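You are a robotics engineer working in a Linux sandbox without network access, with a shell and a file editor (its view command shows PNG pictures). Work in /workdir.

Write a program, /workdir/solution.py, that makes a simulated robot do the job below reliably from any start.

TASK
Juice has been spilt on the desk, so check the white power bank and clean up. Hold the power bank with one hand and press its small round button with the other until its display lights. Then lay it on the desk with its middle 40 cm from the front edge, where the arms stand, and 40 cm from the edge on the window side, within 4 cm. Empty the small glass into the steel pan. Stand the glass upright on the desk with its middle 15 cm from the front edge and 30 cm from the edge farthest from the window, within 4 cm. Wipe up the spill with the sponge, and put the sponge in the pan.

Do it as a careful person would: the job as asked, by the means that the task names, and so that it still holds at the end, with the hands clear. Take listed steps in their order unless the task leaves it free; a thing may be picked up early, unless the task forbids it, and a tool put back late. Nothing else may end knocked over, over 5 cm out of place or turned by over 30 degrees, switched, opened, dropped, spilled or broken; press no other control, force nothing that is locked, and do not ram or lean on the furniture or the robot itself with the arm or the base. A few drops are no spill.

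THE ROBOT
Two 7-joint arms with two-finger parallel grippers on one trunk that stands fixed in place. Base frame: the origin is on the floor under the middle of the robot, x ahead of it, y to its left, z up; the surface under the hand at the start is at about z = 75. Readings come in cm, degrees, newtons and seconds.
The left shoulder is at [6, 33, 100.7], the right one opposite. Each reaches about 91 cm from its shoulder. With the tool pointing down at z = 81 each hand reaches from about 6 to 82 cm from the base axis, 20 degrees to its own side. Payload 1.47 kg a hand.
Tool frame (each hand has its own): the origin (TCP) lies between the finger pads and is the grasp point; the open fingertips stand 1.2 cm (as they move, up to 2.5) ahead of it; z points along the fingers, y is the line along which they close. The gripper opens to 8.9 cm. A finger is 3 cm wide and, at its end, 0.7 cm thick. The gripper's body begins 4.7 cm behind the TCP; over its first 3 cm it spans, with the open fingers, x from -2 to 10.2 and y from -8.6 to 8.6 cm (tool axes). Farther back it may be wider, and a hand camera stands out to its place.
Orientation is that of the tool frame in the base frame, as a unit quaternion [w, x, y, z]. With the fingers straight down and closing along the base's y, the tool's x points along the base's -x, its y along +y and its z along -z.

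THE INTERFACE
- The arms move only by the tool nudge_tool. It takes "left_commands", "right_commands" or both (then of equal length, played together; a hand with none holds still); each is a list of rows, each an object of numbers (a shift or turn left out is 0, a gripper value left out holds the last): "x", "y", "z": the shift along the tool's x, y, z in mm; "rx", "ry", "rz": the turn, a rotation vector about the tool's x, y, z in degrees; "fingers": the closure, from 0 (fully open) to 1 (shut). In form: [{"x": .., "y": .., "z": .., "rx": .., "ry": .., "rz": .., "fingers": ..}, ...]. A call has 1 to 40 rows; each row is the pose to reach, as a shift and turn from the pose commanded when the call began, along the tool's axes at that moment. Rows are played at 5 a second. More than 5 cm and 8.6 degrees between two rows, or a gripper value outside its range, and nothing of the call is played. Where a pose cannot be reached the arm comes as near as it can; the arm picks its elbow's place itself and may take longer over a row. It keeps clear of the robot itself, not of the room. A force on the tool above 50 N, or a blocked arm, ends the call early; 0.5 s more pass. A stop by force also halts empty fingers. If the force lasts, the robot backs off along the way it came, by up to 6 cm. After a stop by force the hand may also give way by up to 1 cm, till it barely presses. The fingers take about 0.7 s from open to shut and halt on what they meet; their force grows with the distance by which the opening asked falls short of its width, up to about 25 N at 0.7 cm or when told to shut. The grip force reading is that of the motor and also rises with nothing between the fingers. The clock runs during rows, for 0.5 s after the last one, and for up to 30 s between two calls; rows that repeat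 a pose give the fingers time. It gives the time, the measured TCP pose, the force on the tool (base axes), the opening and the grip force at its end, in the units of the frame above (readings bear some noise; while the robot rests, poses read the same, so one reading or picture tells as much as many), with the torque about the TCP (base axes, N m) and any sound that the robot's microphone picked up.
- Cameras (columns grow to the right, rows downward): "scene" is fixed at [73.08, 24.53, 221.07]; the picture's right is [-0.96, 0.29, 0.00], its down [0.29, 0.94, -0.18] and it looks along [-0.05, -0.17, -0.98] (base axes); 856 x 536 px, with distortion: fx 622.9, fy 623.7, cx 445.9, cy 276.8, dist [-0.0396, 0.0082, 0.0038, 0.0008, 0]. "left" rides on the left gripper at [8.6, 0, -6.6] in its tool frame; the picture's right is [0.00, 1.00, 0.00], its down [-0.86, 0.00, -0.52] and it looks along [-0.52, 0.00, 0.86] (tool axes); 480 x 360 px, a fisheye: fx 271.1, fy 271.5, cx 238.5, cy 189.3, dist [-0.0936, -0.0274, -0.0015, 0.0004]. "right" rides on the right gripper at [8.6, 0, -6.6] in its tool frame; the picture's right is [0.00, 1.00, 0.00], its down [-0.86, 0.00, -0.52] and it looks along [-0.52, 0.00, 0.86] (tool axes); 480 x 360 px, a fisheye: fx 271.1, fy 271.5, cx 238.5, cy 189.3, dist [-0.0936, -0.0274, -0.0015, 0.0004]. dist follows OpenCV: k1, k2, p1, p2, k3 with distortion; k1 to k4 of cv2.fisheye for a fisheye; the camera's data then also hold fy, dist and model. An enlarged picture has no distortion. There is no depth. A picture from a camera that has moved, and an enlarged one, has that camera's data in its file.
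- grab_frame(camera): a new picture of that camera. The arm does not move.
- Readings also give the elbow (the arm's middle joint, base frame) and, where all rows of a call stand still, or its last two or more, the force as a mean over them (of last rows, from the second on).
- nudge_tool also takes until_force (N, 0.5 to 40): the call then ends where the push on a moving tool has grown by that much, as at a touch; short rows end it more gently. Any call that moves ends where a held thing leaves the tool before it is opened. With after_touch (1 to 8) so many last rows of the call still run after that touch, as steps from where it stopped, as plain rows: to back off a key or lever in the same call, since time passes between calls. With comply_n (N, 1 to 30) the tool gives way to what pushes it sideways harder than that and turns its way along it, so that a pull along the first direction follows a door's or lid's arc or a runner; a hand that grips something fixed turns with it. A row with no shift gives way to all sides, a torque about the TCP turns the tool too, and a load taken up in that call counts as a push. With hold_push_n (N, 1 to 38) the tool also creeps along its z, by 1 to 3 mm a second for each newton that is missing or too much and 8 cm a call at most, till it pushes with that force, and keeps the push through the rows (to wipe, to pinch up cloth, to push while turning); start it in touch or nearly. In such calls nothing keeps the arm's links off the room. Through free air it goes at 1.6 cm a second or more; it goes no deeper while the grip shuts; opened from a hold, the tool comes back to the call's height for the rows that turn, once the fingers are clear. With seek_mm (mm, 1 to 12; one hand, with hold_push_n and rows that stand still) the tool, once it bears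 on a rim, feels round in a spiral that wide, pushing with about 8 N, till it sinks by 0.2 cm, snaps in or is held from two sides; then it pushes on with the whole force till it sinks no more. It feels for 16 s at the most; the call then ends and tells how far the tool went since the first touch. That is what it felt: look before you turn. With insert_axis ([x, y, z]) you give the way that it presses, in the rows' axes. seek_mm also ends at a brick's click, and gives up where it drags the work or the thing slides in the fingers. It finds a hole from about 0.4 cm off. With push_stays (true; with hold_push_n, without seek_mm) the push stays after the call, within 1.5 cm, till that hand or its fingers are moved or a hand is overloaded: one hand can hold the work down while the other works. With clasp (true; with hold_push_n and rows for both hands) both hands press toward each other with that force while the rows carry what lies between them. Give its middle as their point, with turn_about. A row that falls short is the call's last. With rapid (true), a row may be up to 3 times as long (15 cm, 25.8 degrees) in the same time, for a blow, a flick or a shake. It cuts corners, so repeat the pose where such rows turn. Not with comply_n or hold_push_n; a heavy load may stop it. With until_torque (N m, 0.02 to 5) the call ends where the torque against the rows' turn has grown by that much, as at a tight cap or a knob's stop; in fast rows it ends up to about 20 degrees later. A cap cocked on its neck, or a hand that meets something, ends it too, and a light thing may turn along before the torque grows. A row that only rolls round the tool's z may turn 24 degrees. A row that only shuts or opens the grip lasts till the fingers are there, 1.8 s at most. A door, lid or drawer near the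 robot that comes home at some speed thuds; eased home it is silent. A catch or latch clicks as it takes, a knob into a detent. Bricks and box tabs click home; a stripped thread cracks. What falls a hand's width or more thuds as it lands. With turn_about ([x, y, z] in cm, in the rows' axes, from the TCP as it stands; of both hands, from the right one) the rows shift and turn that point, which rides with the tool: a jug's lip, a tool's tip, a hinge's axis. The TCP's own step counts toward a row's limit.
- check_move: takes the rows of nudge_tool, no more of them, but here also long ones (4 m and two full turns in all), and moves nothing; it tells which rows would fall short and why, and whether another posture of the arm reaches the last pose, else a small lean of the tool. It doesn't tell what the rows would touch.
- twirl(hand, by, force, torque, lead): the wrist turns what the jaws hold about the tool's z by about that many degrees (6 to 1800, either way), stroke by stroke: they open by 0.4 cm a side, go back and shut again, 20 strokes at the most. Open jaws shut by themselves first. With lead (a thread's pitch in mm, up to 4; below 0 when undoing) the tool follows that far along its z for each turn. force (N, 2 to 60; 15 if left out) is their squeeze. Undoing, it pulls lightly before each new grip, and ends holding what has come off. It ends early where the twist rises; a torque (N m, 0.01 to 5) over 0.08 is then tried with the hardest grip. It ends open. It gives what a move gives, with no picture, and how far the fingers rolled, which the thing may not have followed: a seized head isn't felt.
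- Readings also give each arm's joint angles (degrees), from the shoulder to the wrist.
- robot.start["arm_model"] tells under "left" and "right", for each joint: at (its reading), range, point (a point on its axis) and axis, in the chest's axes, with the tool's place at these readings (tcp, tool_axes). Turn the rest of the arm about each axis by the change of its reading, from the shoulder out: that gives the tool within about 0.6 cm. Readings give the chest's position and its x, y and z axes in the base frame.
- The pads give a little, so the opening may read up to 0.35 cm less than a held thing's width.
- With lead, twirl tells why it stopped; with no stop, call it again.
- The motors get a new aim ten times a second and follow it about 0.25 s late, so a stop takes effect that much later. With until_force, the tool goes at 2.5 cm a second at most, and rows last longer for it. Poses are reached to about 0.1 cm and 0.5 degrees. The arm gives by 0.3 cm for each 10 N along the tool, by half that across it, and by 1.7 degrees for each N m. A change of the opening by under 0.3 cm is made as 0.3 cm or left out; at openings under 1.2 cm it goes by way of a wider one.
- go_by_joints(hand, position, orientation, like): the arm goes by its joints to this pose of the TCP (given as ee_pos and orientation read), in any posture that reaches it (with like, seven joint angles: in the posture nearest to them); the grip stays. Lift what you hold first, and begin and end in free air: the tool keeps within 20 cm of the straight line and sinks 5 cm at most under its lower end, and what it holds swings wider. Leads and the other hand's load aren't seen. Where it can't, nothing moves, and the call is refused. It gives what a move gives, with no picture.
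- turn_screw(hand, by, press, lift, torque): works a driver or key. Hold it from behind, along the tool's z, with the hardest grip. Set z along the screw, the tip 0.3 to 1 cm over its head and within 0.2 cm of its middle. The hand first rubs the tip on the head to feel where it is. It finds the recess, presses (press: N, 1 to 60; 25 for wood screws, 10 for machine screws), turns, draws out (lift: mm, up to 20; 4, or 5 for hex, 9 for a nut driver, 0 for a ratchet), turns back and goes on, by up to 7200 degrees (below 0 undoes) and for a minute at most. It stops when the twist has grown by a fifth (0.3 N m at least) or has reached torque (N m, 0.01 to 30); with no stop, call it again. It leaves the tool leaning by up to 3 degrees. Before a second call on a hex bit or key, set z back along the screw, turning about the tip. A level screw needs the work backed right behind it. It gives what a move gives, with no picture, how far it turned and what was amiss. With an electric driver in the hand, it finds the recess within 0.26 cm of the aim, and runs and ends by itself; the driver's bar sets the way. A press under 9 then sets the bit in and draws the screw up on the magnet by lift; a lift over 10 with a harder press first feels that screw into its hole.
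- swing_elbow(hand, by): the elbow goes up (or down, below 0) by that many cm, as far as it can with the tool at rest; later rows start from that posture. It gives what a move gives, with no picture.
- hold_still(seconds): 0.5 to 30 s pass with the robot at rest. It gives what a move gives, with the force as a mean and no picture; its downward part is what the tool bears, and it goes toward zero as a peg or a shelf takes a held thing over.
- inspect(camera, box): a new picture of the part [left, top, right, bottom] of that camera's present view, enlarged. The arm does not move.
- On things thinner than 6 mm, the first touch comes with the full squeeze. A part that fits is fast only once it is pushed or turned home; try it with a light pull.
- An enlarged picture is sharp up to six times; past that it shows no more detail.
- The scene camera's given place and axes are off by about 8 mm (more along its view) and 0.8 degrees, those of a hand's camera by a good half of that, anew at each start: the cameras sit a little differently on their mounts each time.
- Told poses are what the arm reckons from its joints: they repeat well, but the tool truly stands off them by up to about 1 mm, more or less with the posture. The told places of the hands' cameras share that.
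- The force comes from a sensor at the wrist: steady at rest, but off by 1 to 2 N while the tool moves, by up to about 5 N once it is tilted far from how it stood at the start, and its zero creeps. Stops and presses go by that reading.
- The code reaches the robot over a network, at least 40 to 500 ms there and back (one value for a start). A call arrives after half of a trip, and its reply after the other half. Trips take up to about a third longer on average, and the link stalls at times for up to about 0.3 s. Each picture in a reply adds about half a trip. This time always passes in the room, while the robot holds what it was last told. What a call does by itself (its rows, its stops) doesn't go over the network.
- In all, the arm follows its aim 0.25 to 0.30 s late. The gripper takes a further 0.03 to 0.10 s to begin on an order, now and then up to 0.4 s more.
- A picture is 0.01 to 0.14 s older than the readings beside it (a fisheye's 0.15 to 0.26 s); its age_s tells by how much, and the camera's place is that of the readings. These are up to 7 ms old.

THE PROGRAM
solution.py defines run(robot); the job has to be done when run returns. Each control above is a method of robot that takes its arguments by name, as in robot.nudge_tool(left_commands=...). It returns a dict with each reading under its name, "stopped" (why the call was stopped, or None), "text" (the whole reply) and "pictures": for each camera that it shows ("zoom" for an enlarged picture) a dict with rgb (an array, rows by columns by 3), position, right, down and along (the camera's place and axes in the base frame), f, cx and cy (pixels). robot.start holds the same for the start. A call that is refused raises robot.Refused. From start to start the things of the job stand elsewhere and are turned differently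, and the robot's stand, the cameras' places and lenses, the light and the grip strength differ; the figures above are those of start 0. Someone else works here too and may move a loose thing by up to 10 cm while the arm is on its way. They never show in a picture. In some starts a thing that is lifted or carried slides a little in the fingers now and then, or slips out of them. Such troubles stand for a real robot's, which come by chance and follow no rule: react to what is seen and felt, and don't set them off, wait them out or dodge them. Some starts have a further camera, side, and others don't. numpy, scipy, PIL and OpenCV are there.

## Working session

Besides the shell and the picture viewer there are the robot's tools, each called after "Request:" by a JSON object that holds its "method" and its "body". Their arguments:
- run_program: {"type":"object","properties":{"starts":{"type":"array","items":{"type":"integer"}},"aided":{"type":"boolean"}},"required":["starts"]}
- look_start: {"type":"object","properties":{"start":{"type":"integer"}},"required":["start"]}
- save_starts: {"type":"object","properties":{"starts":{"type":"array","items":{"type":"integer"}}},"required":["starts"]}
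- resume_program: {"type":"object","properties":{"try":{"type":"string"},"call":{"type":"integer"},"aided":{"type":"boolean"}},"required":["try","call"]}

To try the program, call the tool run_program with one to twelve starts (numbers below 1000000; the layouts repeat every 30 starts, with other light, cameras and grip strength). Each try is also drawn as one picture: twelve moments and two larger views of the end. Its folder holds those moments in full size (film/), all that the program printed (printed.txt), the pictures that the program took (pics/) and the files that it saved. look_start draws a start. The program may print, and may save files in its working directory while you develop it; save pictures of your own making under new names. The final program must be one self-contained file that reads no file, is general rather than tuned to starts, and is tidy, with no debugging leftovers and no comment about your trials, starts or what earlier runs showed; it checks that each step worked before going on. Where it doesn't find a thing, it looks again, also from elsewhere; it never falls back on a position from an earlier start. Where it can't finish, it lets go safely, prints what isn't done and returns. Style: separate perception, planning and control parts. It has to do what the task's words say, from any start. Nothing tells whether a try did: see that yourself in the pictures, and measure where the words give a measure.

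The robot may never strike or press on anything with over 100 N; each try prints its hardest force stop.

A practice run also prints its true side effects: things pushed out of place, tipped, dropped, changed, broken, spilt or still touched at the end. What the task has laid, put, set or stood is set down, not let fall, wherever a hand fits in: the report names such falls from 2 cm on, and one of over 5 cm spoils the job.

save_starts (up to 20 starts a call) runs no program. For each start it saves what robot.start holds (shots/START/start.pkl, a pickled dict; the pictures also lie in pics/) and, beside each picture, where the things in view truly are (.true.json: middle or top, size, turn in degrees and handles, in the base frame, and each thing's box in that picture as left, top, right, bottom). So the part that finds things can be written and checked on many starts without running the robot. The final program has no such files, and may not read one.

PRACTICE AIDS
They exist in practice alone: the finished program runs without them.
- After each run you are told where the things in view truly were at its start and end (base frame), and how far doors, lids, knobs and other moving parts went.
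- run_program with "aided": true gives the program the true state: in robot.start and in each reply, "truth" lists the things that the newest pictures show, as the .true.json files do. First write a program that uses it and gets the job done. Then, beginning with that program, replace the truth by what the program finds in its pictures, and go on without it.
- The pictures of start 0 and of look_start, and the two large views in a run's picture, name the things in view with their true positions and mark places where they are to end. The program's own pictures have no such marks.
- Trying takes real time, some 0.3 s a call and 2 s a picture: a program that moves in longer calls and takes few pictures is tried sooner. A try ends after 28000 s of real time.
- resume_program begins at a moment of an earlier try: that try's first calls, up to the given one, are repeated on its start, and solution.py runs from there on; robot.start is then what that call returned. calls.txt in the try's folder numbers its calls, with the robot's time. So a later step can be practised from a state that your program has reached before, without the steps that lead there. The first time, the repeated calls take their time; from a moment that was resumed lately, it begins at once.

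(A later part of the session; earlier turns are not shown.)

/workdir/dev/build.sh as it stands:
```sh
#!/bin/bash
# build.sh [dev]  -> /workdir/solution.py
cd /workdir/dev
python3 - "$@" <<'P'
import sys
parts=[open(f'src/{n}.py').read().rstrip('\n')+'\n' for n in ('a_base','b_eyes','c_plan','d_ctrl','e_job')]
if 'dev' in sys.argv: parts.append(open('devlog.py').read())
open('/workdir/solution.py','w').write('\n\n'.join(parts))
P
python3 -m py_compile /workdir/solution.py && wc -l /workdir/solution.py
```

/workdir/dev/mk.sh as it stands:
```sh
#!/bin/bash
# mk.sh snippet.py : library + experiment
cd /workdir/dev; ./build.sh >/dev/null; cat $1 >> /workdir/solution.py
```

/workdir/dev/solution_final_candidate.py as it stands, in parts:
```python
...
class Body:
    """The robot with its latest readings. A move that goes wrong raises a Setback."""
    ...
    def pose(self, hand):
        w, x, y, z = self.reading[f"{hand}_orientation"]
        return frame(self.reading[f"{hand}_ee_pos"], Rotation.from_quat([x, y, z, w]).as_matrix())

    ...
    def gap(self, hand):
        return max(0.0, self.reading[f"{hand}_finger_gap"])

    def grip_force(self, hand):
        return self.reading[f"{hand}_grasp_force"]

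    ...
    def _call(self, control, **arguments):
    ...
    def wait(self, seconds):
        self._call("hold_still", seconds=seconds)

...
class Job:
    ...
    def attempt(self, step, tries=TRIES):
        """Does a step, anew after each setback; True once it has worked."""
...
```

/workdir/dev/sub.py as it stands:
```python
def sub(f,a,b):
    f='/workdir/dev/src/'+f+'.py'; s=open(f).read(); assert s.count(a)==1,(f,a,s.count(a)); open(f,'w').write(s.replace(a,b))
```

View /tmp/a.png

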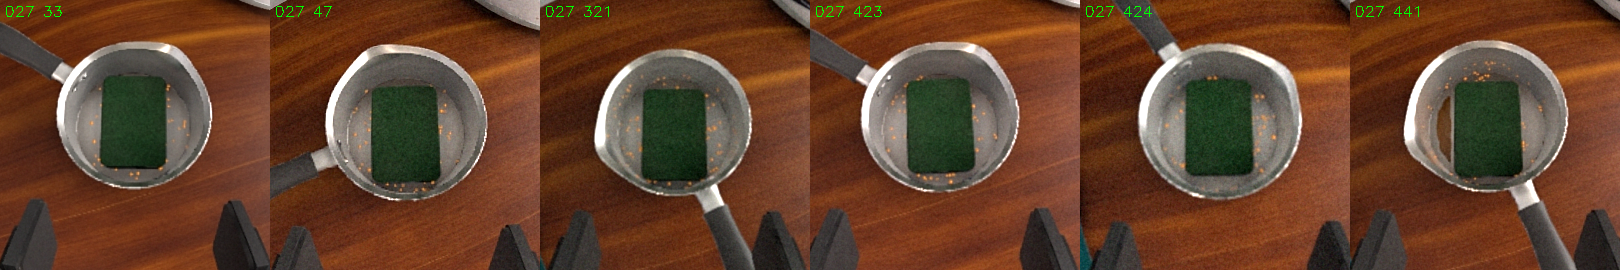

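```bash
cd /workdir/dev; python3 - <<'E'
from sub import sub
sub('e_job','def attempt(self, step, tries=TRIES):','def attempt(self, step, tries):')
sub('e_job','''                self.attempt(step)
''','''                self.attempt(step, 12)
''')
E
./build.sh; awk 'length>100' ../solution.py; tail -32 ../solution.py; python3 dry.py 0 21 | tail -2; cp ../solution.py solution_final_candidate.py; md5sum ../solution.py
```

```text
1747 /workdir/solution.py
            self.body.feel(hand, shifted(self.body.pose(hand), -(height + 0.8) * UP), 3.0, 0.25)
            self.let_go(hand)
        except Setback as setback:
            print(f"While setting down: {setback}.")

    def attempt(self, step, tries):
        """Does a step, anew after each setback; True once it has worked."""
        for _ in range(tries):
            try:
                step()
                return True
            except Setback as setback:
                print(f"Setback: {setback}.")
                self.recover()
        return False

    def do(self):
        """Does the steps in their order, then checks that each of them still holds."""
        steps = {"checking the power bank and laying it down": self.check_bank,
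                 "emptying the glass and standing it": self.empty_glass,
                 "wiping up and putting the sponge in the pan": self.clean_up}
        undone = list(steps)
        if self.attempt(self.survey, 3):
            for step in steps.values():
                self.attempt(step, 12)
            undone = [what for what, step in steps.items() if not self.attempt(step, 2)]
        self.recover()
        print(f"Not done: {'; '.join(undone)}." if undone else "The job is done.")


def run(robot):
    Job(robot).do()
0 5s stow l d61.8 grip0 hand0 fall 0.4; ok
21 8s swing; swing; stow l d89.0 grip52 hand48 fall 2.0; ok
46357e34b4df844e1e8af800acc59f9f  ../solution.py
```

Request:
{"method": "run_program", "body": {"starts": [450,451,452,453,454,455,456,457,458,459]}}

```text
start 450: the program ran to its end; ended at 252 s after 129 calls; force stops 0; side effects: none; picture: runs/028_start450/film.png
truly, at the start (base frame, cm): power bank middle [36.5, -22.0, 76.2], turned 42.0 degrees; power bank button middle [31.4, -24.8, 77.5], slid to -0.0 (shut 0.0, open 0.1); repair desk top [72.2, 0.0, 75.0], turned -90.0 degrees; small glass middle [68.8, 25.1, 78.6], turned -127.0 degrees; milk pan middle [65.9, 5.2, 79.9], turned 31.0 degrees; sponge middle [41.7, 7.4, 76.6]; spare pan top [59.3, 1.7, 75.5], turned 31.0 degrees
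truly, at the end (base frame, cm): power bank middle [69.1, -20.3, 76.2], turned -105.0 degrees; power bank button middle [72.0, -15.2, 77.5], slid to -0.0 (shut 0.0, open 0.1); repair desk top [72.2, 0.0, 75.0], turned -90.0 degrees; small glass middle [44.7, 29.8, 78.6], turned -97.0 degrees; milk pan middle [65.9, 5.2, 79.9], turned 31.0 degrees; sponge middle [59.3, 1.7, 77.1]; spare pan top [59.3, 1.7, 75.5], turned 31.0 degrees
truly, parts that move: power bank button slides from 0 (shut) to 1 (open) mm: -0 at the start, -0 to 0.4 on the way, -0 at the end; lid latch turns from 0 (shut) to 60 (open) degrees: -0 at the start, -0 to -0 on the way, -0 at the end; cook lever slides from 0 (shut) to 12 (open) mm: -0 at the start, -0 to -0 on the way, -0 at the end; rice cooker lid turns from 0 (shut) to 93 (open) degrees: -0 at the start, -0 to -0 on the way, -0 at the end; pen button slides from 0 (shut) to 5 (open) mm: -0 at the start, -0 to -0 on the way, -0 at the end
The job is done.

start 451: the program ran to its end; ended at 289 s after 140 calls; force stops 0; side effects: none; picture: runs/028_start451/film.png
truly, at the start (base frame, cm): power bank middle [42.3, -41.0, 76.2], turned -160.0 degrees; repair desk top [72.2, 0.0, 75.0], turned -90.0 degrees; small glass middle [33.9, 27.0, 78.6], turned 1.0 degrees; milk pan middle [81.9, 13.1, 79.9], turned -5.0 degrees; sponge middle [33.9, 10.8, 76.6]; spare pan top [74.5, 14.1, 75.5], turned -5.0 degrees
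truly, at the end (base frame, cm): power bank middle [69.6, -19.6, 76.2], turned -136.0 degrees; power bank button middle [74.6, -16.6, 77.5], slid to -0.0 (shut 0.0, open 0.1); repair desk top [72.2, 0.0, 75.0], turned -90.0 degrees; small glass middle [44.8, 29.4, 78.6], turned -44.0 degrees; milk pan middle [81.9, 13.1, 79.9], turned -5.0 degrees; sponge middle [74.7, 14.0, 77.1]; spare pan top [74.5, 14.1, 75.5], turned -5.0 degrees
truly, parts that move: power bank button slides from 0 (shut) to 1 (open) mm: -0 at the start, -0 to 0.4 on the way, -0 at the end; lid latch turns from 0 (shut) to 60 (open) degrees: -0 at the start, -0 to -0 on the way, -0 at the end; cook lever slides from 0 (shut) to 12 (open) mm: -0 at the start, -0 to -0 on the way, -0 at the end; rice cooker lid turns from 0 (shut) to 93 (open) degrees: -0 at the start, -0 to -0 on the way, -0 at the end; pen button slides from 0 (shut) to 5 (open) mm: -0 at the start, -0 to -0 on the way, -0 at the end
The job is done.

start 452: the program ran to its end; ended at 311 s after 134 calls; force stops 0; side effects: sponge tipped; sponge was dropped, not set down; sponge was let fall 14 cm into its place; picture: runs/028_start452/film.png
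truly, at the start (base frame, cm): power bank middle [45.3, -38.0, 76.2], turned 45.0 degrees; power bank button middle [40.4, -41.0, 77.5], slid to -0.0 (shut 0.0, open 0.1); repair desk top [77.2, 0.0, 75.0], turned -90.0 degrees; small glass middle [39.7, 47.4, 78.6], turned -23.0 degrees; milk pan middle [63.2, 9.1, 79.9], turned 90.0 degrees; sponge middle [42.2, 17.5, 76.6]; spare pan top [62.8, 1.6, 75.5], turned 90.0 degrees
truly, at the end (base frame, cm): power bank middle [74.3, -20.6, 76.2], turned -118.0 degrees; power bank button middle [78.2, -16.3, 77.5], slid to -0.0 (shut 0.0, open 0.1); repair desk top [77.2, 0.0, 75.0], turned -90.0 degrees; small glass middle [49.7, 29.8, 78.6], turned -38.0 degrees; milk pan middle [63.2, 9.1, 79.9], turned 90.0 degrees; sponge middle [62.6, 1.5, 77.1]; spare pan top [62.8, 1.6, 75.5], turned 90.0 degrees
truly, parts that move: power bank button slides from 0 (shut) to 1 (open) mm: -0 at the start, -0 to 0.3 on the way, -0 at the end; lid latch turns from 0 (shut) to 60 (open) degrees: -0 at the start, -0 to -0 on the way, -0 at the end; rice cooker lid turns from 0 (shut) to 93 (open) degrees: -0 at the start, -0 to -0 on the way, -0 at the end; cook lever slides from 0 (shut) to 12 (open) mm: -0 at the start, -0 to -0 on the way, -0 at the end; pen button slides from 0 (shut) to 5 (open) mm: -0 at the start, -0 to -0 on the way, -0 at the end
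The job is done.

start 453: the program ran to its end; ended at 325 s after 154 calls; force stops 0; side effects: none; picture: runs/028_start453/film.png
truly, at the start (base frame, cm): power bank middle [46.0, -39.6, 76.2], turned 178.0 degrees; repair desk top [82.2, 0.0, 75.0], turned -90.0 degrees; small glass middle [44.9, 31.0, 78.6], turned -178.0 degrees; milk pan middle [95.6, 11.7, 79.9], turned 42.0 degrees; sponge middle [65.1, -4.6, 76.6]; spare pan top [89.8, 7.0, 75.5], turned 42.0 degrees
truly, at the end (base frame, cm): power bank middle [79.1, -20.9, 76.2], turned -134.0 degrees; power bank button middle [84.0, -17.8, 77.5], slid to -0.0 (shut 0.0, open 0.1); repair desk top [82.2, 0.0, 75.0], turned -90.0 degrees; small glass middle [54.3, 29.7, 78.6], turned -178.0 degrees; milk pan middle [95.6, 11.7, 79.9], turned 42.0 degrees; sponge middle [89.6, 7.0, 77.1]; spare pan top [89.8, 7.0, 75.5], turned 42.0 degrees
truly, parts that move: power bank button slides from 0 (shut) to 1 (open) mm: -0 at the start, -0 to 0.5 on the way, -0 at the end; lid latch turns from 0 (shut) to 60 (open) degrees: -0 at the start, -0 to -0 on the way, -0 at the end; cook lever slides from 0 (shut) to 12 (open) mm: -0 at the start, -0 to -0 on the way, -0 at the end; rice cooker lid turns from 0 (shut) to 93 (open) degrees: -0 at the start, -0 to -0 on the way, -0 at the end; pen button slides from 0 (shut) to 5 (open) mm: -0 at the start, -0 to -0 on the way, -0 at the end
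Setback: the right hand was stopped: stopped in row 7 (right hand): the held thing left the tool; the commanded pose is now the measured one.
The job is done.

start 454: the program ran to its end; ended at 284 s after 136 calls; force stops 0; side effects: none; picture: runs/028_start454/film.png
truly, at the start (base frame, cm): power bank middle [59.8, -16.6, 76.2], turned 8.0 degrees; power bank button middle [54.1, -16.0, 77.5], slid to -0.0 (shut 0.0, open 0.1); repair desk top [77.2, 0.0, 75.0], turned -90.0 degrees; small glass middle [56.5, 17.4, 78.6], turned 154.0 degrees; milk pan middle [96.9, 16.7, 79.9], turned 22.0 degrees; sponge middle [39.8, 27.6, 76.6]; spare pan top [89.8, 14.2, 75.5], turned 22.0 degrees
truly, at the end (base frame, cm): power bank middle [74.6, -20.4, 76.2], turned -119.0 degrees; power bank button middle [78.6, -16.2, 77.5], slid to -0.0 (shut 0.0, open 0.1); repair desk top [77.2, 0.0, 75.0], turned -90.0 degrees; small glass middle [48.9, 29.7, 78.6], turned -75.0 degrees; milk pan middle [96.8, 16.7, 79.9], turned 22.0 degrees; sponge middle [89.5, 14.3, 77.1]; spare pan top [89.8, 14.2, 75.5], turned 22.0 degrees
truly, parts that move: power bank button slides from 0 (shut) to 1 (open) mm: -0 at the start, -0 to 0.4 on the way, -0 at the end; lid latch turns from 0 (shut) to 60 (open) degrees: -0 at the start, -0 to -0 on the way, -0 at the end; cook lever slides from 0 (shut) to 12 (open) mm: -0 at the start, -0 to -0 on the way, -0 at the end; rice cooker lid turns from 0 (shut) to 93 (open) degrees: -0 at the start, -0 to -0 on the way, -0 at the end; pen button slides from 0 (shut) to 5 (open) mm: -0 at the start, -0 to -0 on the way, -0 at the end
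The job is done.

start 455: the program ran to its end; ended at 255 s after 131 calls; force stops 0; side effects: none; picture: runs/028_start455/film.png
truly, at the start (base frame, cm): power bank middle [50.8, -42.5, 76.2], turned -144.0 degrees; power bank button middle [56.2, -40.4, 77.5], slid to -0.0 (shut 0.0, open 0.1); repair desk top [77.2, -5.0, 75.0], turned -90.0 degrees; small glass middle [54.5, 13.9, 78.6], turned 32.0 degrees; milk pan middle [91.4, 6.2, 79.9], turned 14.0 degrees; sponge middle [47.5, 2.7, 76.6]; spare pan top [84.0, 4.7, 75.5], turned 14.0 degrees
truly, at the end (base frame, cm): power bank middle [74.2, -25.3, 76.2], turned -135.0 degrees; power bank button middle [79.2, -22.3, 77.5], slid to -0.0 (shut 0.0, open 0.1); repair desk top [77.2, -5.0, 75.0], turned -90.0 degrees; small glass middle [49.6, 24.7, 78.6], turned 47.0 degrees; milk pan middle [91.3, 6.2, 79.9], turned 14.0 degrees; sponge middle [84.4, 4.5, 77.1]; spare pan top [84.0, 4.7, 75.5], turned 14.0 degrees
truly, parts that move: power bank button slides from 0 (shut) to 1 (open) mm: -0 at the start, -0 to 0.5 on the way, -0 at the end; lid latch turns from 0 (shut) to 60 (open) degrees: -0 at the start, -0 to -0 on the way, -0 at the end; rice cooker lid turns from 0 (shut) to 93 (open) degrees: -0 at the start, -0 to -0 on the way, -0 at the end; cook lever slides from 0 (shut) to 12 (open) mm: -0 at the start, -0 to -0 on the way, -0 at the end; pen button slides from 0 (shut) to 5 (open) mm: -0 at the start, -0 to -0 on the way, -0 at the end
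The job is done.

start 456: the program ran to its end; ended at 290 s after 139 calls; force stops 0; side effects: none; picture: runs/028_start456/film.png
truly, at the start (base frame, cm): power bank middle [60.5, -25.3, 76.2], turned 24.0 degrees; power bank button middle [54.8, -26.3, 77.5], slid to -0.0 (shut 0.0, open 0.1); repair desk top [82.2, -5.0, 75.0], turned -90.0 degrees; small glass middle [69.7, 43.9, 78.6], turned -25.0 degrees; milk pan middle [86.9, 4.3, 79.9], turned 27.0 degrees; sponge middle [51.9, 11.2, 76.6]; spare pan top [80.1, 1.2, 75.5], turned 27.0 degrees
truly, at the end (base frame, cm): power bank middle [79.2, -25.6, 76.2], turned -150.0 degrees; power bank button middle [84.7, -24.0, 77.5], slid to -0.0 (shut 0.0, open 0.1); repair desk top [82.2, -5.0, 75.0], turned -90.0 degrees; small glass middle [54.6, 24.9, 78.6], turned -25.0 degrees; milk pan middle [86.9, 4.3, 79.9], turned 27.0 degrees; sponge middle [80.1, 1.2, 77.1]; spare pan top [80.1, 1.2, 75.5], turned 27.0 degrees
truly, parts that move: power bank button slides from 0 (shut) to 1 (open) mm: -0 at the start, -0 to 0.3 on the way, -0 at the end; lid latch turns from 0 (shut) to 60 (open) degrees: -0 at the start, -0 to -0 on the way, -0 at the end; cook lever slides from 0 (shut) to 12 (open) mm: -0 at the start, -0 to -0 on the way, -0 at the end; rice cooker lid turns from 0 (shut) to 93 (open) degrees: -0 at the start, -0 to -0 on the way, -0 at the end; pen button slides from 0 (shut) to 5 (open) mm: -0 at the start, -0 to -0 on the way, -0 at the end
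The job is done.

start 457: the program ran to its end; ended at 316 s after 172 calls; force stops 0; side effects: none; picture: runs/028_start457/film.png
truly, at the start (base frame, cm): power bank middle [48.5, -40.3, 76.2], turned -12.0 degrees; repair desk top [77.2, 5.0, 75.0], turned -90.0 degrees; small glass middle [39.6, 34.2, 78.6], turned 50.0 degrees; milk pan middle [88.4, 14.7, 79.9], turned 18.0 degrees; sponge middle [63.5, 2.6, 76.6]; spare pan top [81.2, 12.8, 75.5], turned 18.0 degrees
truly, at the end (base frame, cm): power bank middle [74.2, -15.5, 76.2], turned -120.0 degrees; power bank button middle [78.3, -11.3, 77.5], slid to -0.0 (shut 0.0, open 0.1); repair desk top [77.2, 5.0, 75.0], turned -90.0 degrees; small glass middle [49.8, 34.8, 78.6], turned -6.0 degrees; milk pan middle [88.4, 14.7, 79.9], turned 18.0 degrees; sponge middle [81.3, 12.9, 77.1]; spare pan top [81.2, 12.8, 75.5], turned 18.0 degrees
truly, parts that move: power bank button slides from 0 (shut) to 1 (open) mm: -0 at the start, -0 to 0.6 on the way, -0 at the end; lid latch turns from 0 (shut) to 60 (open) degrees: -0 at the start, -0 to -0 on the way, -0 at the end; cook lever slides from 0 (shut) to 12 (open) mm: -0 at the start, -0 to -0 on the way, -0 at the end; rice cooker lid turns from 0 (shut) to 93 (open) degrees: -0 at the start, -0 to -0 on the way, -0 at the end; pen button slides from 0 (shut) to 5 (open) mm: -0 at the start, -0 to -0 on the way, -0 at the end
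Setback: the right hand was stopped: stopped in row 8 (right hand): the held thing left the tool; the commanded pose is now the measured one.
Setback: the right hand was stopped: stopped in row 5 (right hand): the held thing left the tool; the commanded pose is now the measured one.
The job is done.

start 458: the program ran to its end; ended at 247 s after 131 calls; force stops 0; side effects: none; picture: runs/028_start458/film.png
truly, at the start (base frame, cm): power bank middle [47.0, -35.7, 76.2], turned 16.0 degrees; repair desk top [77.2, 5.0, 75.0], turned -90.0 degrees; small glass middle [50.7, 53.1, 78.6], turned -112.0 degrees; milk pan middle [69.1, 19.6, 79.9], turned -52.0 degrees; sponge middle [42.5, 21.3, 76.6]; spare pan top [64.7, 25.7, 75.5], turned -52.0 degrees
truly, at the end (base frame, cm): power bank middle [74.7, -15.7, 76.2], turned -118.0 degrees; power bank button middle [78.6, -11.3, 77.5], slid to -0.0 (shut 0.0, open 0.1); repair desk top [77.2, 5.0, 75.0], turned -90.0 degrees; small glass middle [49.9, 35.0, 78.6], turned -172.0 degrees; milk pan middle [69.1, 19.6, 79.9], turned -52.0 degrees; sponge middle [64.9, 25.7, 77.1]; spare pan top [64.7, 25.7, 75.5], turned -52.0 degrees
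truly, parts that move: power bank button slides from 0 (shut) to 1 (open) mm: -0 at the start, -0 to 0.4 on the way, -0 at the end; lid latch turns from 0 (shut) to 60 (open) degrees: -0 at the start, -0 to -0 on the way, -0 at the end; rice cooker lid turns from 0 (shut) to 93 (open) degrees: -0 at the start, -0 to -0 on the way, -0 at the end; cook lever slides from 0 (shut) to 12 (open) mm: -0 at the start, -0 to -0 on the way, -0 at the end; pen button slides from 0 (shut) to 5 (open) mm: -0 at the start, -0 to -0 on the way, -0 at the end
The job is done.

start 459: the program ran to its end; ended at 266 s after 130 calls; force stops 0; side effects: none; picture: runs/028_start459/film.png
truly, at the start (base frame, cm): power bank middle [56.8, -28.6, 76.2], turned 87.0 degrees; power bank button middle [55.1, -34.1, 77.5], slid to -0.0 (shut 0.0, open 0.1); repair desk top [77.2, 0.0, 75.0], turned -90.0 degrees; small glass middle [62.0, 30.4, 78.6], turned 97.0 degrees; milk pan middle [72.4, 14.2, 79.9], turned -168.0 degrees; sponge middle [66.3, -3.6, 76.6]; spare pan top [79.8, 15.4, 75.5], turned -168.0 degrees
truly, at the end (base frame, cm): power bank middle [74.3, -20.1, 76.2], turned -166.0 degrees; power bank button middle [80.1, -20.1, 77.5], slid to -0.0 (shut 0.0, open 0.1); repair desk top [77.2, 0.0, 75.0], turned -90.0 degrees; small glass middle [49.6, 29.8, 78.6], turned 97.0 degrees; milk pan middle [72.4, 14.2, 79.9], turned -168.0 degrees; sponge middle [79.6, 15.3, 77.1]; spare pan top [79.8, 15.4, 75.5], turned -168.0 degrees
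truly, parts that move: power bank button slides from 0 (shut) to 1 (open) mm: -0 at the start, -0 to 0.4 on the way, -0 at the end; lid latch turns from 0 (shut) to 60 (open) degrees: -0 at the start, -0 to -0 on the way, -0 at the end; cook lever slides from 0 (shut) to 12 (open) mm: -0 at the start, -0 to -0 on the way, -0 at the end; rice cooker lid turns from 0 (shut) to 93 (open) degrees: -0 at the start, -0 to -0 on the way, -0 at the end; pen button slides from 0 (shut) to 5 (open) mm: -0 at the start, -0 to -0 on the way, -0 at the end
The job is done.
```

```bash
cd /workdir; tail -36 runs/028_start452/calls.txt | cut -c1-150 | paste - - -; ls runs/028_start452/pics | tail -9 | tr '\n' ' '; python3 - <<'E'
import cv2,glob,numpy as np
P=sorted(glob.glob('runs/028_start452/pics/*.png'))[-7:-3]
ims=[]
for p in P:
    im=cv2.imread(p); im=np.clip(im*(150/np.percentile(im,90)),0,255).astype(np.uint8); ims.append(im)
cv2.imwrite('/tmp/a.png',np.vstack([np.hstack(ims[:2]),np.hstack(ims[2:])]))
E
```

```text
99 218.4 s check_move	100 221.3 s nudge_tool	101 222.5 s nudge_tool
102 227.5 s nudge_tool	103 229.1 s nudge_tool	104 230.4 s nudge_tool
105 236.8 s nudge_tool	106 243.1 s nudge_tool	107 247.7 s nudge_tool
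108 249.2 s nudge_tool	109 249.7 s check_move	110 252.7 s nudge_tool
111 255.8 s nudge_tool	112 257.3 s nudge_tool	113 257.8 s grab_frame
114 258.6 s check_move	115 261.4 s nudge_tool	116 261.8 s grab_frame
117 263.9 s nudge_tool	118 272.6 s nudge_tool	119 277.5 s hold_still
120 280.6 s nudge_tool	121 282.8 s nudge_tool	122 286.1 s nudge_tool
123 288.8 s nudge_tool	124 290.8 s go_by_joints	125 291.3 s grab_frame
126 293.8 s go_by_joints	127 296.9 s go_by_joints	128 297.4 s grab_frame
129 300.8 s go_by_joints	130 303.1 s go_by_joints	131 303.5 s grab_frame
132 306.6 s go_by_joints	133 307.0 s grab_frame	134 310.3 s go_by_joints
147_left.png 158_left.json 158_left.png 161_right.json 161_right.png 164_left.json 164_left.png 167_left.json 167_left.png 
```

View /tmp/a.png

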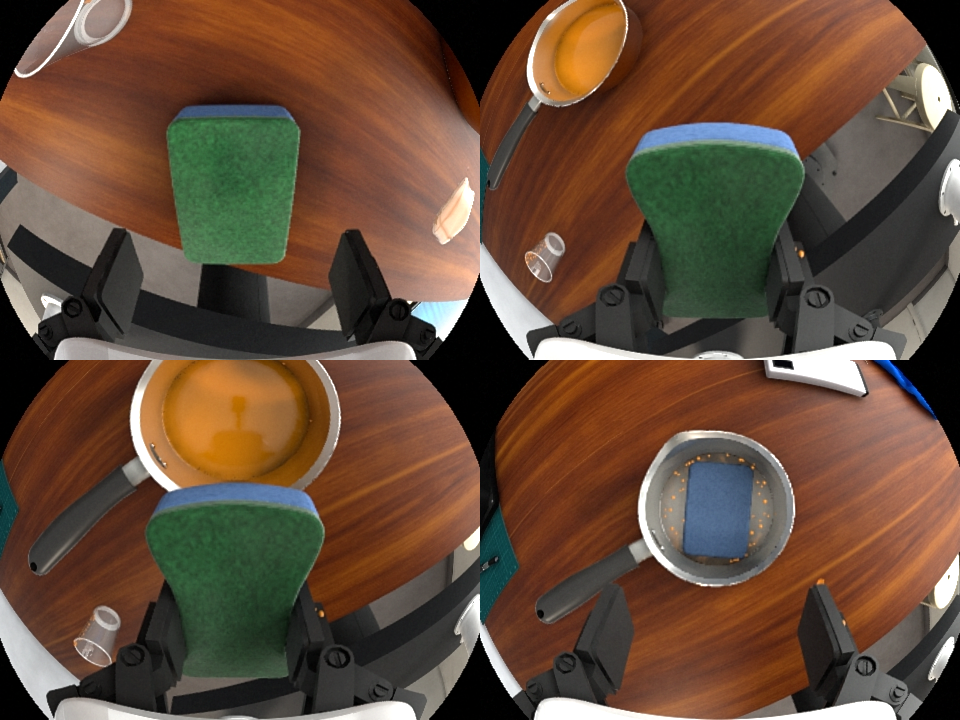

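```bash
cd /workdir/dev; cat > /tmp/x1.py <<'E'


def run(robot):
    b=Body(robot); h='left'
    def note(tag):
        r=b._call('grab_frame',camera=h); T={t['name']:t for t in r.get('truth') or []}
        s=T.get('sponge',{})
        print(tag,b.reading['left_ee_pos'],'gap',b.gap(h),b.grip_force(h),'F',b.reading['left_ft_force'],'sponge',s.get('centre'),s.get('corners'))
    print(np.round(b.pose(h),2)); note('start'); b.wait(2.0); note('later')
E
./mk.sh /tmp/x1.py
```

```text
(no output)
```

Request:
{"method": "resume_program", "body": {"try": "028_start452", "call": 123, "aided": true}}

```text
start 452: the program ran to its end; ended at 293 s after 3 calls; force stops 0; side effects: sponge tipped; sponge was dropped, not set down; sponge was let fall 8 cm into its place; picture: runs/029_start452/film.png
truly, at the start (base frame, cm): power bank middle [45.3, -38.0, 76.2], turned 45.0 degrees; power bank button middle [40.4, -41.0, 77.5], slid to -0.0 (shut 0.0, open 0.1); repair desk top [77.2, 0.0, 75.0], turned -90.0 degrees; small glass middle [39.7, 47.4, 78.6], turned -23.0 degrees; milk pan middle [63.2, 9.1, 79.9], turned 90.0 degrees; sponge middle [42.2, 17.5, 76.6]; spare pan top [62.8, 1.6, 75.5], turned 90.0 degrees
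truly, at the end (base frame, cm): power bank middle [74.3, -20.6, 76.2], turned -118.0 degrees; repair desk top [77.2, 0.0, 75.0], turned -90.0 degrees; small glass middle [49.7, 29.8, 78.6], turned -38.0 degrees; milk pan middle [63.2, 9.1, 79.9], turned 90.0 degrees; sponge middle [61.9, 0.9, 78.7]; spare pan top [62.8, 1.6, 75.5], turned 90.0 degrees; lid latch middle [96.3, -20.9, 92.2], turned to -0.0 degrees (shut 0.0, open 60.0)
truly, parts that move: power bank button slides from 0 (shut) to 1 (open) mm: -0 at the start, -0 to 0.3 on the way, -0 at the end; lid latch turns from 0 (shut) to 60 (open) degrees: -0 at the start, -0 to -0 on the way, -0 at the end; rice cooker lid turns from 0 (shut) to 93 (open) degrees: -0 at the start, -0 to -0 on the way, -0 at the end
[[ 0.87 -0.49  0.   62.75]
 [-0.49 -0.87 -0.    1.46]
 [ 0.    0.   -1.   89.91]
 [ 0.    0.    0.    1.  ]]
start [62.75, 1.46, 89.91] gap 7.88 0.1 F [-0.3, -0.2, -1.1] sponge [62.9, 1.3, 87.2] [[68.3, 1.7, 86.0], [60.3, 6.1, 88.2], [57.4, 0.9, 88.2], [65.4, -3.5, 86.1]]
later [62.76, 1.47, 89.95] gap 7.88 0.0 F [-0.6, -0.1, 0.0] sponge [61.9, 0.9, 78.7] [[67.0, -1.3, 77.8], [62.3, 6.4, 77.7], [56.9, 3.1, 79.5], [61.6, -4.3, 79.8]]
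```

Request:
{"method": "resume_program", "body": {"try": "028_start452", "call": 121, "aided": true}}

```text
start 452: the program ran to its end; ended at 287 s after 3 calls; force stops 0; side effects: sponge is still touched; picture: runs/030_start452/film.png
truly, at the start (base frame, cm): power bank middle [45.3, -38.0, 76.2], turned 45.0 degrees; power bank button middle [40.4, -41.0, 77.5], slid to -0.0 (shut 0.0, open 0.1); repair desk top [77.2, 0.0, 75.0], turned -90.0 degrees; small glass middle [39.7, 47.4, 78.6], turned -23.0 degrees; milk pan middle [63.2, 9.1, 79.9], turned 90.0 degrees; sponge middle [42.2, 17.5, 76.6]; spare pan top [62.8, 1.6, 75.5], turned 90.0 degrees
truly, at the end (base frame, cm): power bank middle [74.3, -20.6, 76.2], turned -118.0 degrees; repair desk top [77.2, 0.0, 75.0], turned -90.0 degrees; small glass middle [49.7, 29.8, 78.6], turned -38.0 degrees; milk pan middle [63.2, 9.1, 79.9], turned 90.0 degrees; sponge middle [62.8, 1.4, 77.6]; spare pan top [62.8, 1.6, 75.5], turned 90.0 degrees; lid latch middle [96.3, -20.9, 92.2], turned to -0.0 degrees (shut 0.0, open 60.0); click pen middle [77.2, 43.0, 75.8], turned -104.0 degrees
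truly, parts that move: power bank button slides from 0 (shut) to 1 (open) mm: -0 at the start, -0 to 0.3 on the way, -0 at the end; lid latch turns from 0 (shut) to 60 (open) degrees: -0 at the start, -0 to -0 on the way, -0 at the end; rice cooker lid turns from 0 (shut) to 93 (open) degrees: -0 at the start, -0 to -0 on the way, -0 at the end
[[ 0.87 -0.49  0.   62.73]
 [-0.49 -0.87 -0.    1.41]
 [ 0.    0.   -1.   80.94]
 [ 0.    0.    0.    1.  ]]
start [62.73, 1.41, 80.94] gap 6.44 0.1 F [-0.3, 0.2, -1.0] sponge [62.8, 1.4, 77.6] [[68.2, 1.8, 78.9], [60.4, 6.2, 78.8], [57.4, 1.0, 78.9], [65.3, -3.4, 78.9]]
later [62.72, 1.44, 80.92] gap 6.44 0.0 F [-0.4, 0.3, -0.8] sponge [62.8, 1.4, 77.6] [[68.2, 1.8, 78.9], [60.4, 6.2, 78.8], [57.4, 1.0, 78.8], [65.3, -3.4, 78.9]]
```

```bash
cd /workdir; cp dev/solution_final_candidate.py solution.py; python3 - <<'E'
import cv2,glob,numpy as np
P=sorted(glob.glob('runs/030_start452/pics/*left.png'))[-2:-1]+sorted(glob.glob('runs/029_start452/pics/*left.png'))[-2:]
ims=[]
for p in P:
    im=cv2.imread(p); im=np.clip(im*(150/np.percentile(im,90)),0,255).astype(np.uint8); ims.append(im)
cv2.imwrite('/tmp/a.png',np.hstack(ims))
E
for r in runs/0{17,23,27}_start*; do echo -n "${r#runs/} "; grep "stow_sponge" $r/trace.txt | grep nudge | tail -4 | sed 's/.*gap \([0-9.]*\) \([0-9.]*\).*/\1/' | tr '\n' ' '; echo; done | paste - - -
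```

```text
017_start321 6.6 6.6 7.8 7.8 	017_start33 6.69 6.69 7.68 7.68 	017_start34 6.6 6.6 7.92 7.92 
017_start35 6.62 6.7 7.67 7.67 	017_start38 6.72 6.72 7.69 7.69 	017_start44 6.67 6.65 7.84 7.84 
017_start45 6.55 6.55 7.63 7.63 	017_start47 6.68 6.68 7.67 7.67 	017_start53 6.6 6.6 7.8 7.8 
017_start56 6.68 6.68 7.76 7.76 	017_start57 	017_start58 6.56 6.56 7.64 7.64 
023_start1003 6.73 6.73 7.8 7.8 	023_start1008 6.59 6.59 7.92 7.92 	023_start1010 6.73 6.73 7.7 7.7 
023_start1016 6.64 6.64 7.64 7.64 	023_start1018 6.64 6.64 7.84 7.84 	023_start1019 6.6 6.6 7.68 7.68 
023_start1024 6.63 6.63 7.69 7.69 	023_start1047 6.6 6.6 7.92 7.92 	023_start1054 6.57 6.57 7.76 7.76 
023_start1062 6.72 6.72 7.68 7.68 	023_start1085 6.54 6.54 7.77 7.77 	023_start57 6.66 6.66 7.79 7.79 
027_start321 6.68 6.68 7.63 7.63 	027_start33 6.57 6.57 7.65 7.65 	027_start423 6.68 6.68 7.72 7.68 
027_start424 6.64 6.64 7.63 7.63 	027_start441 6.64 6.64 7.84 7.84 	027_start47 6.63 6.63 7.67 7.67 
```

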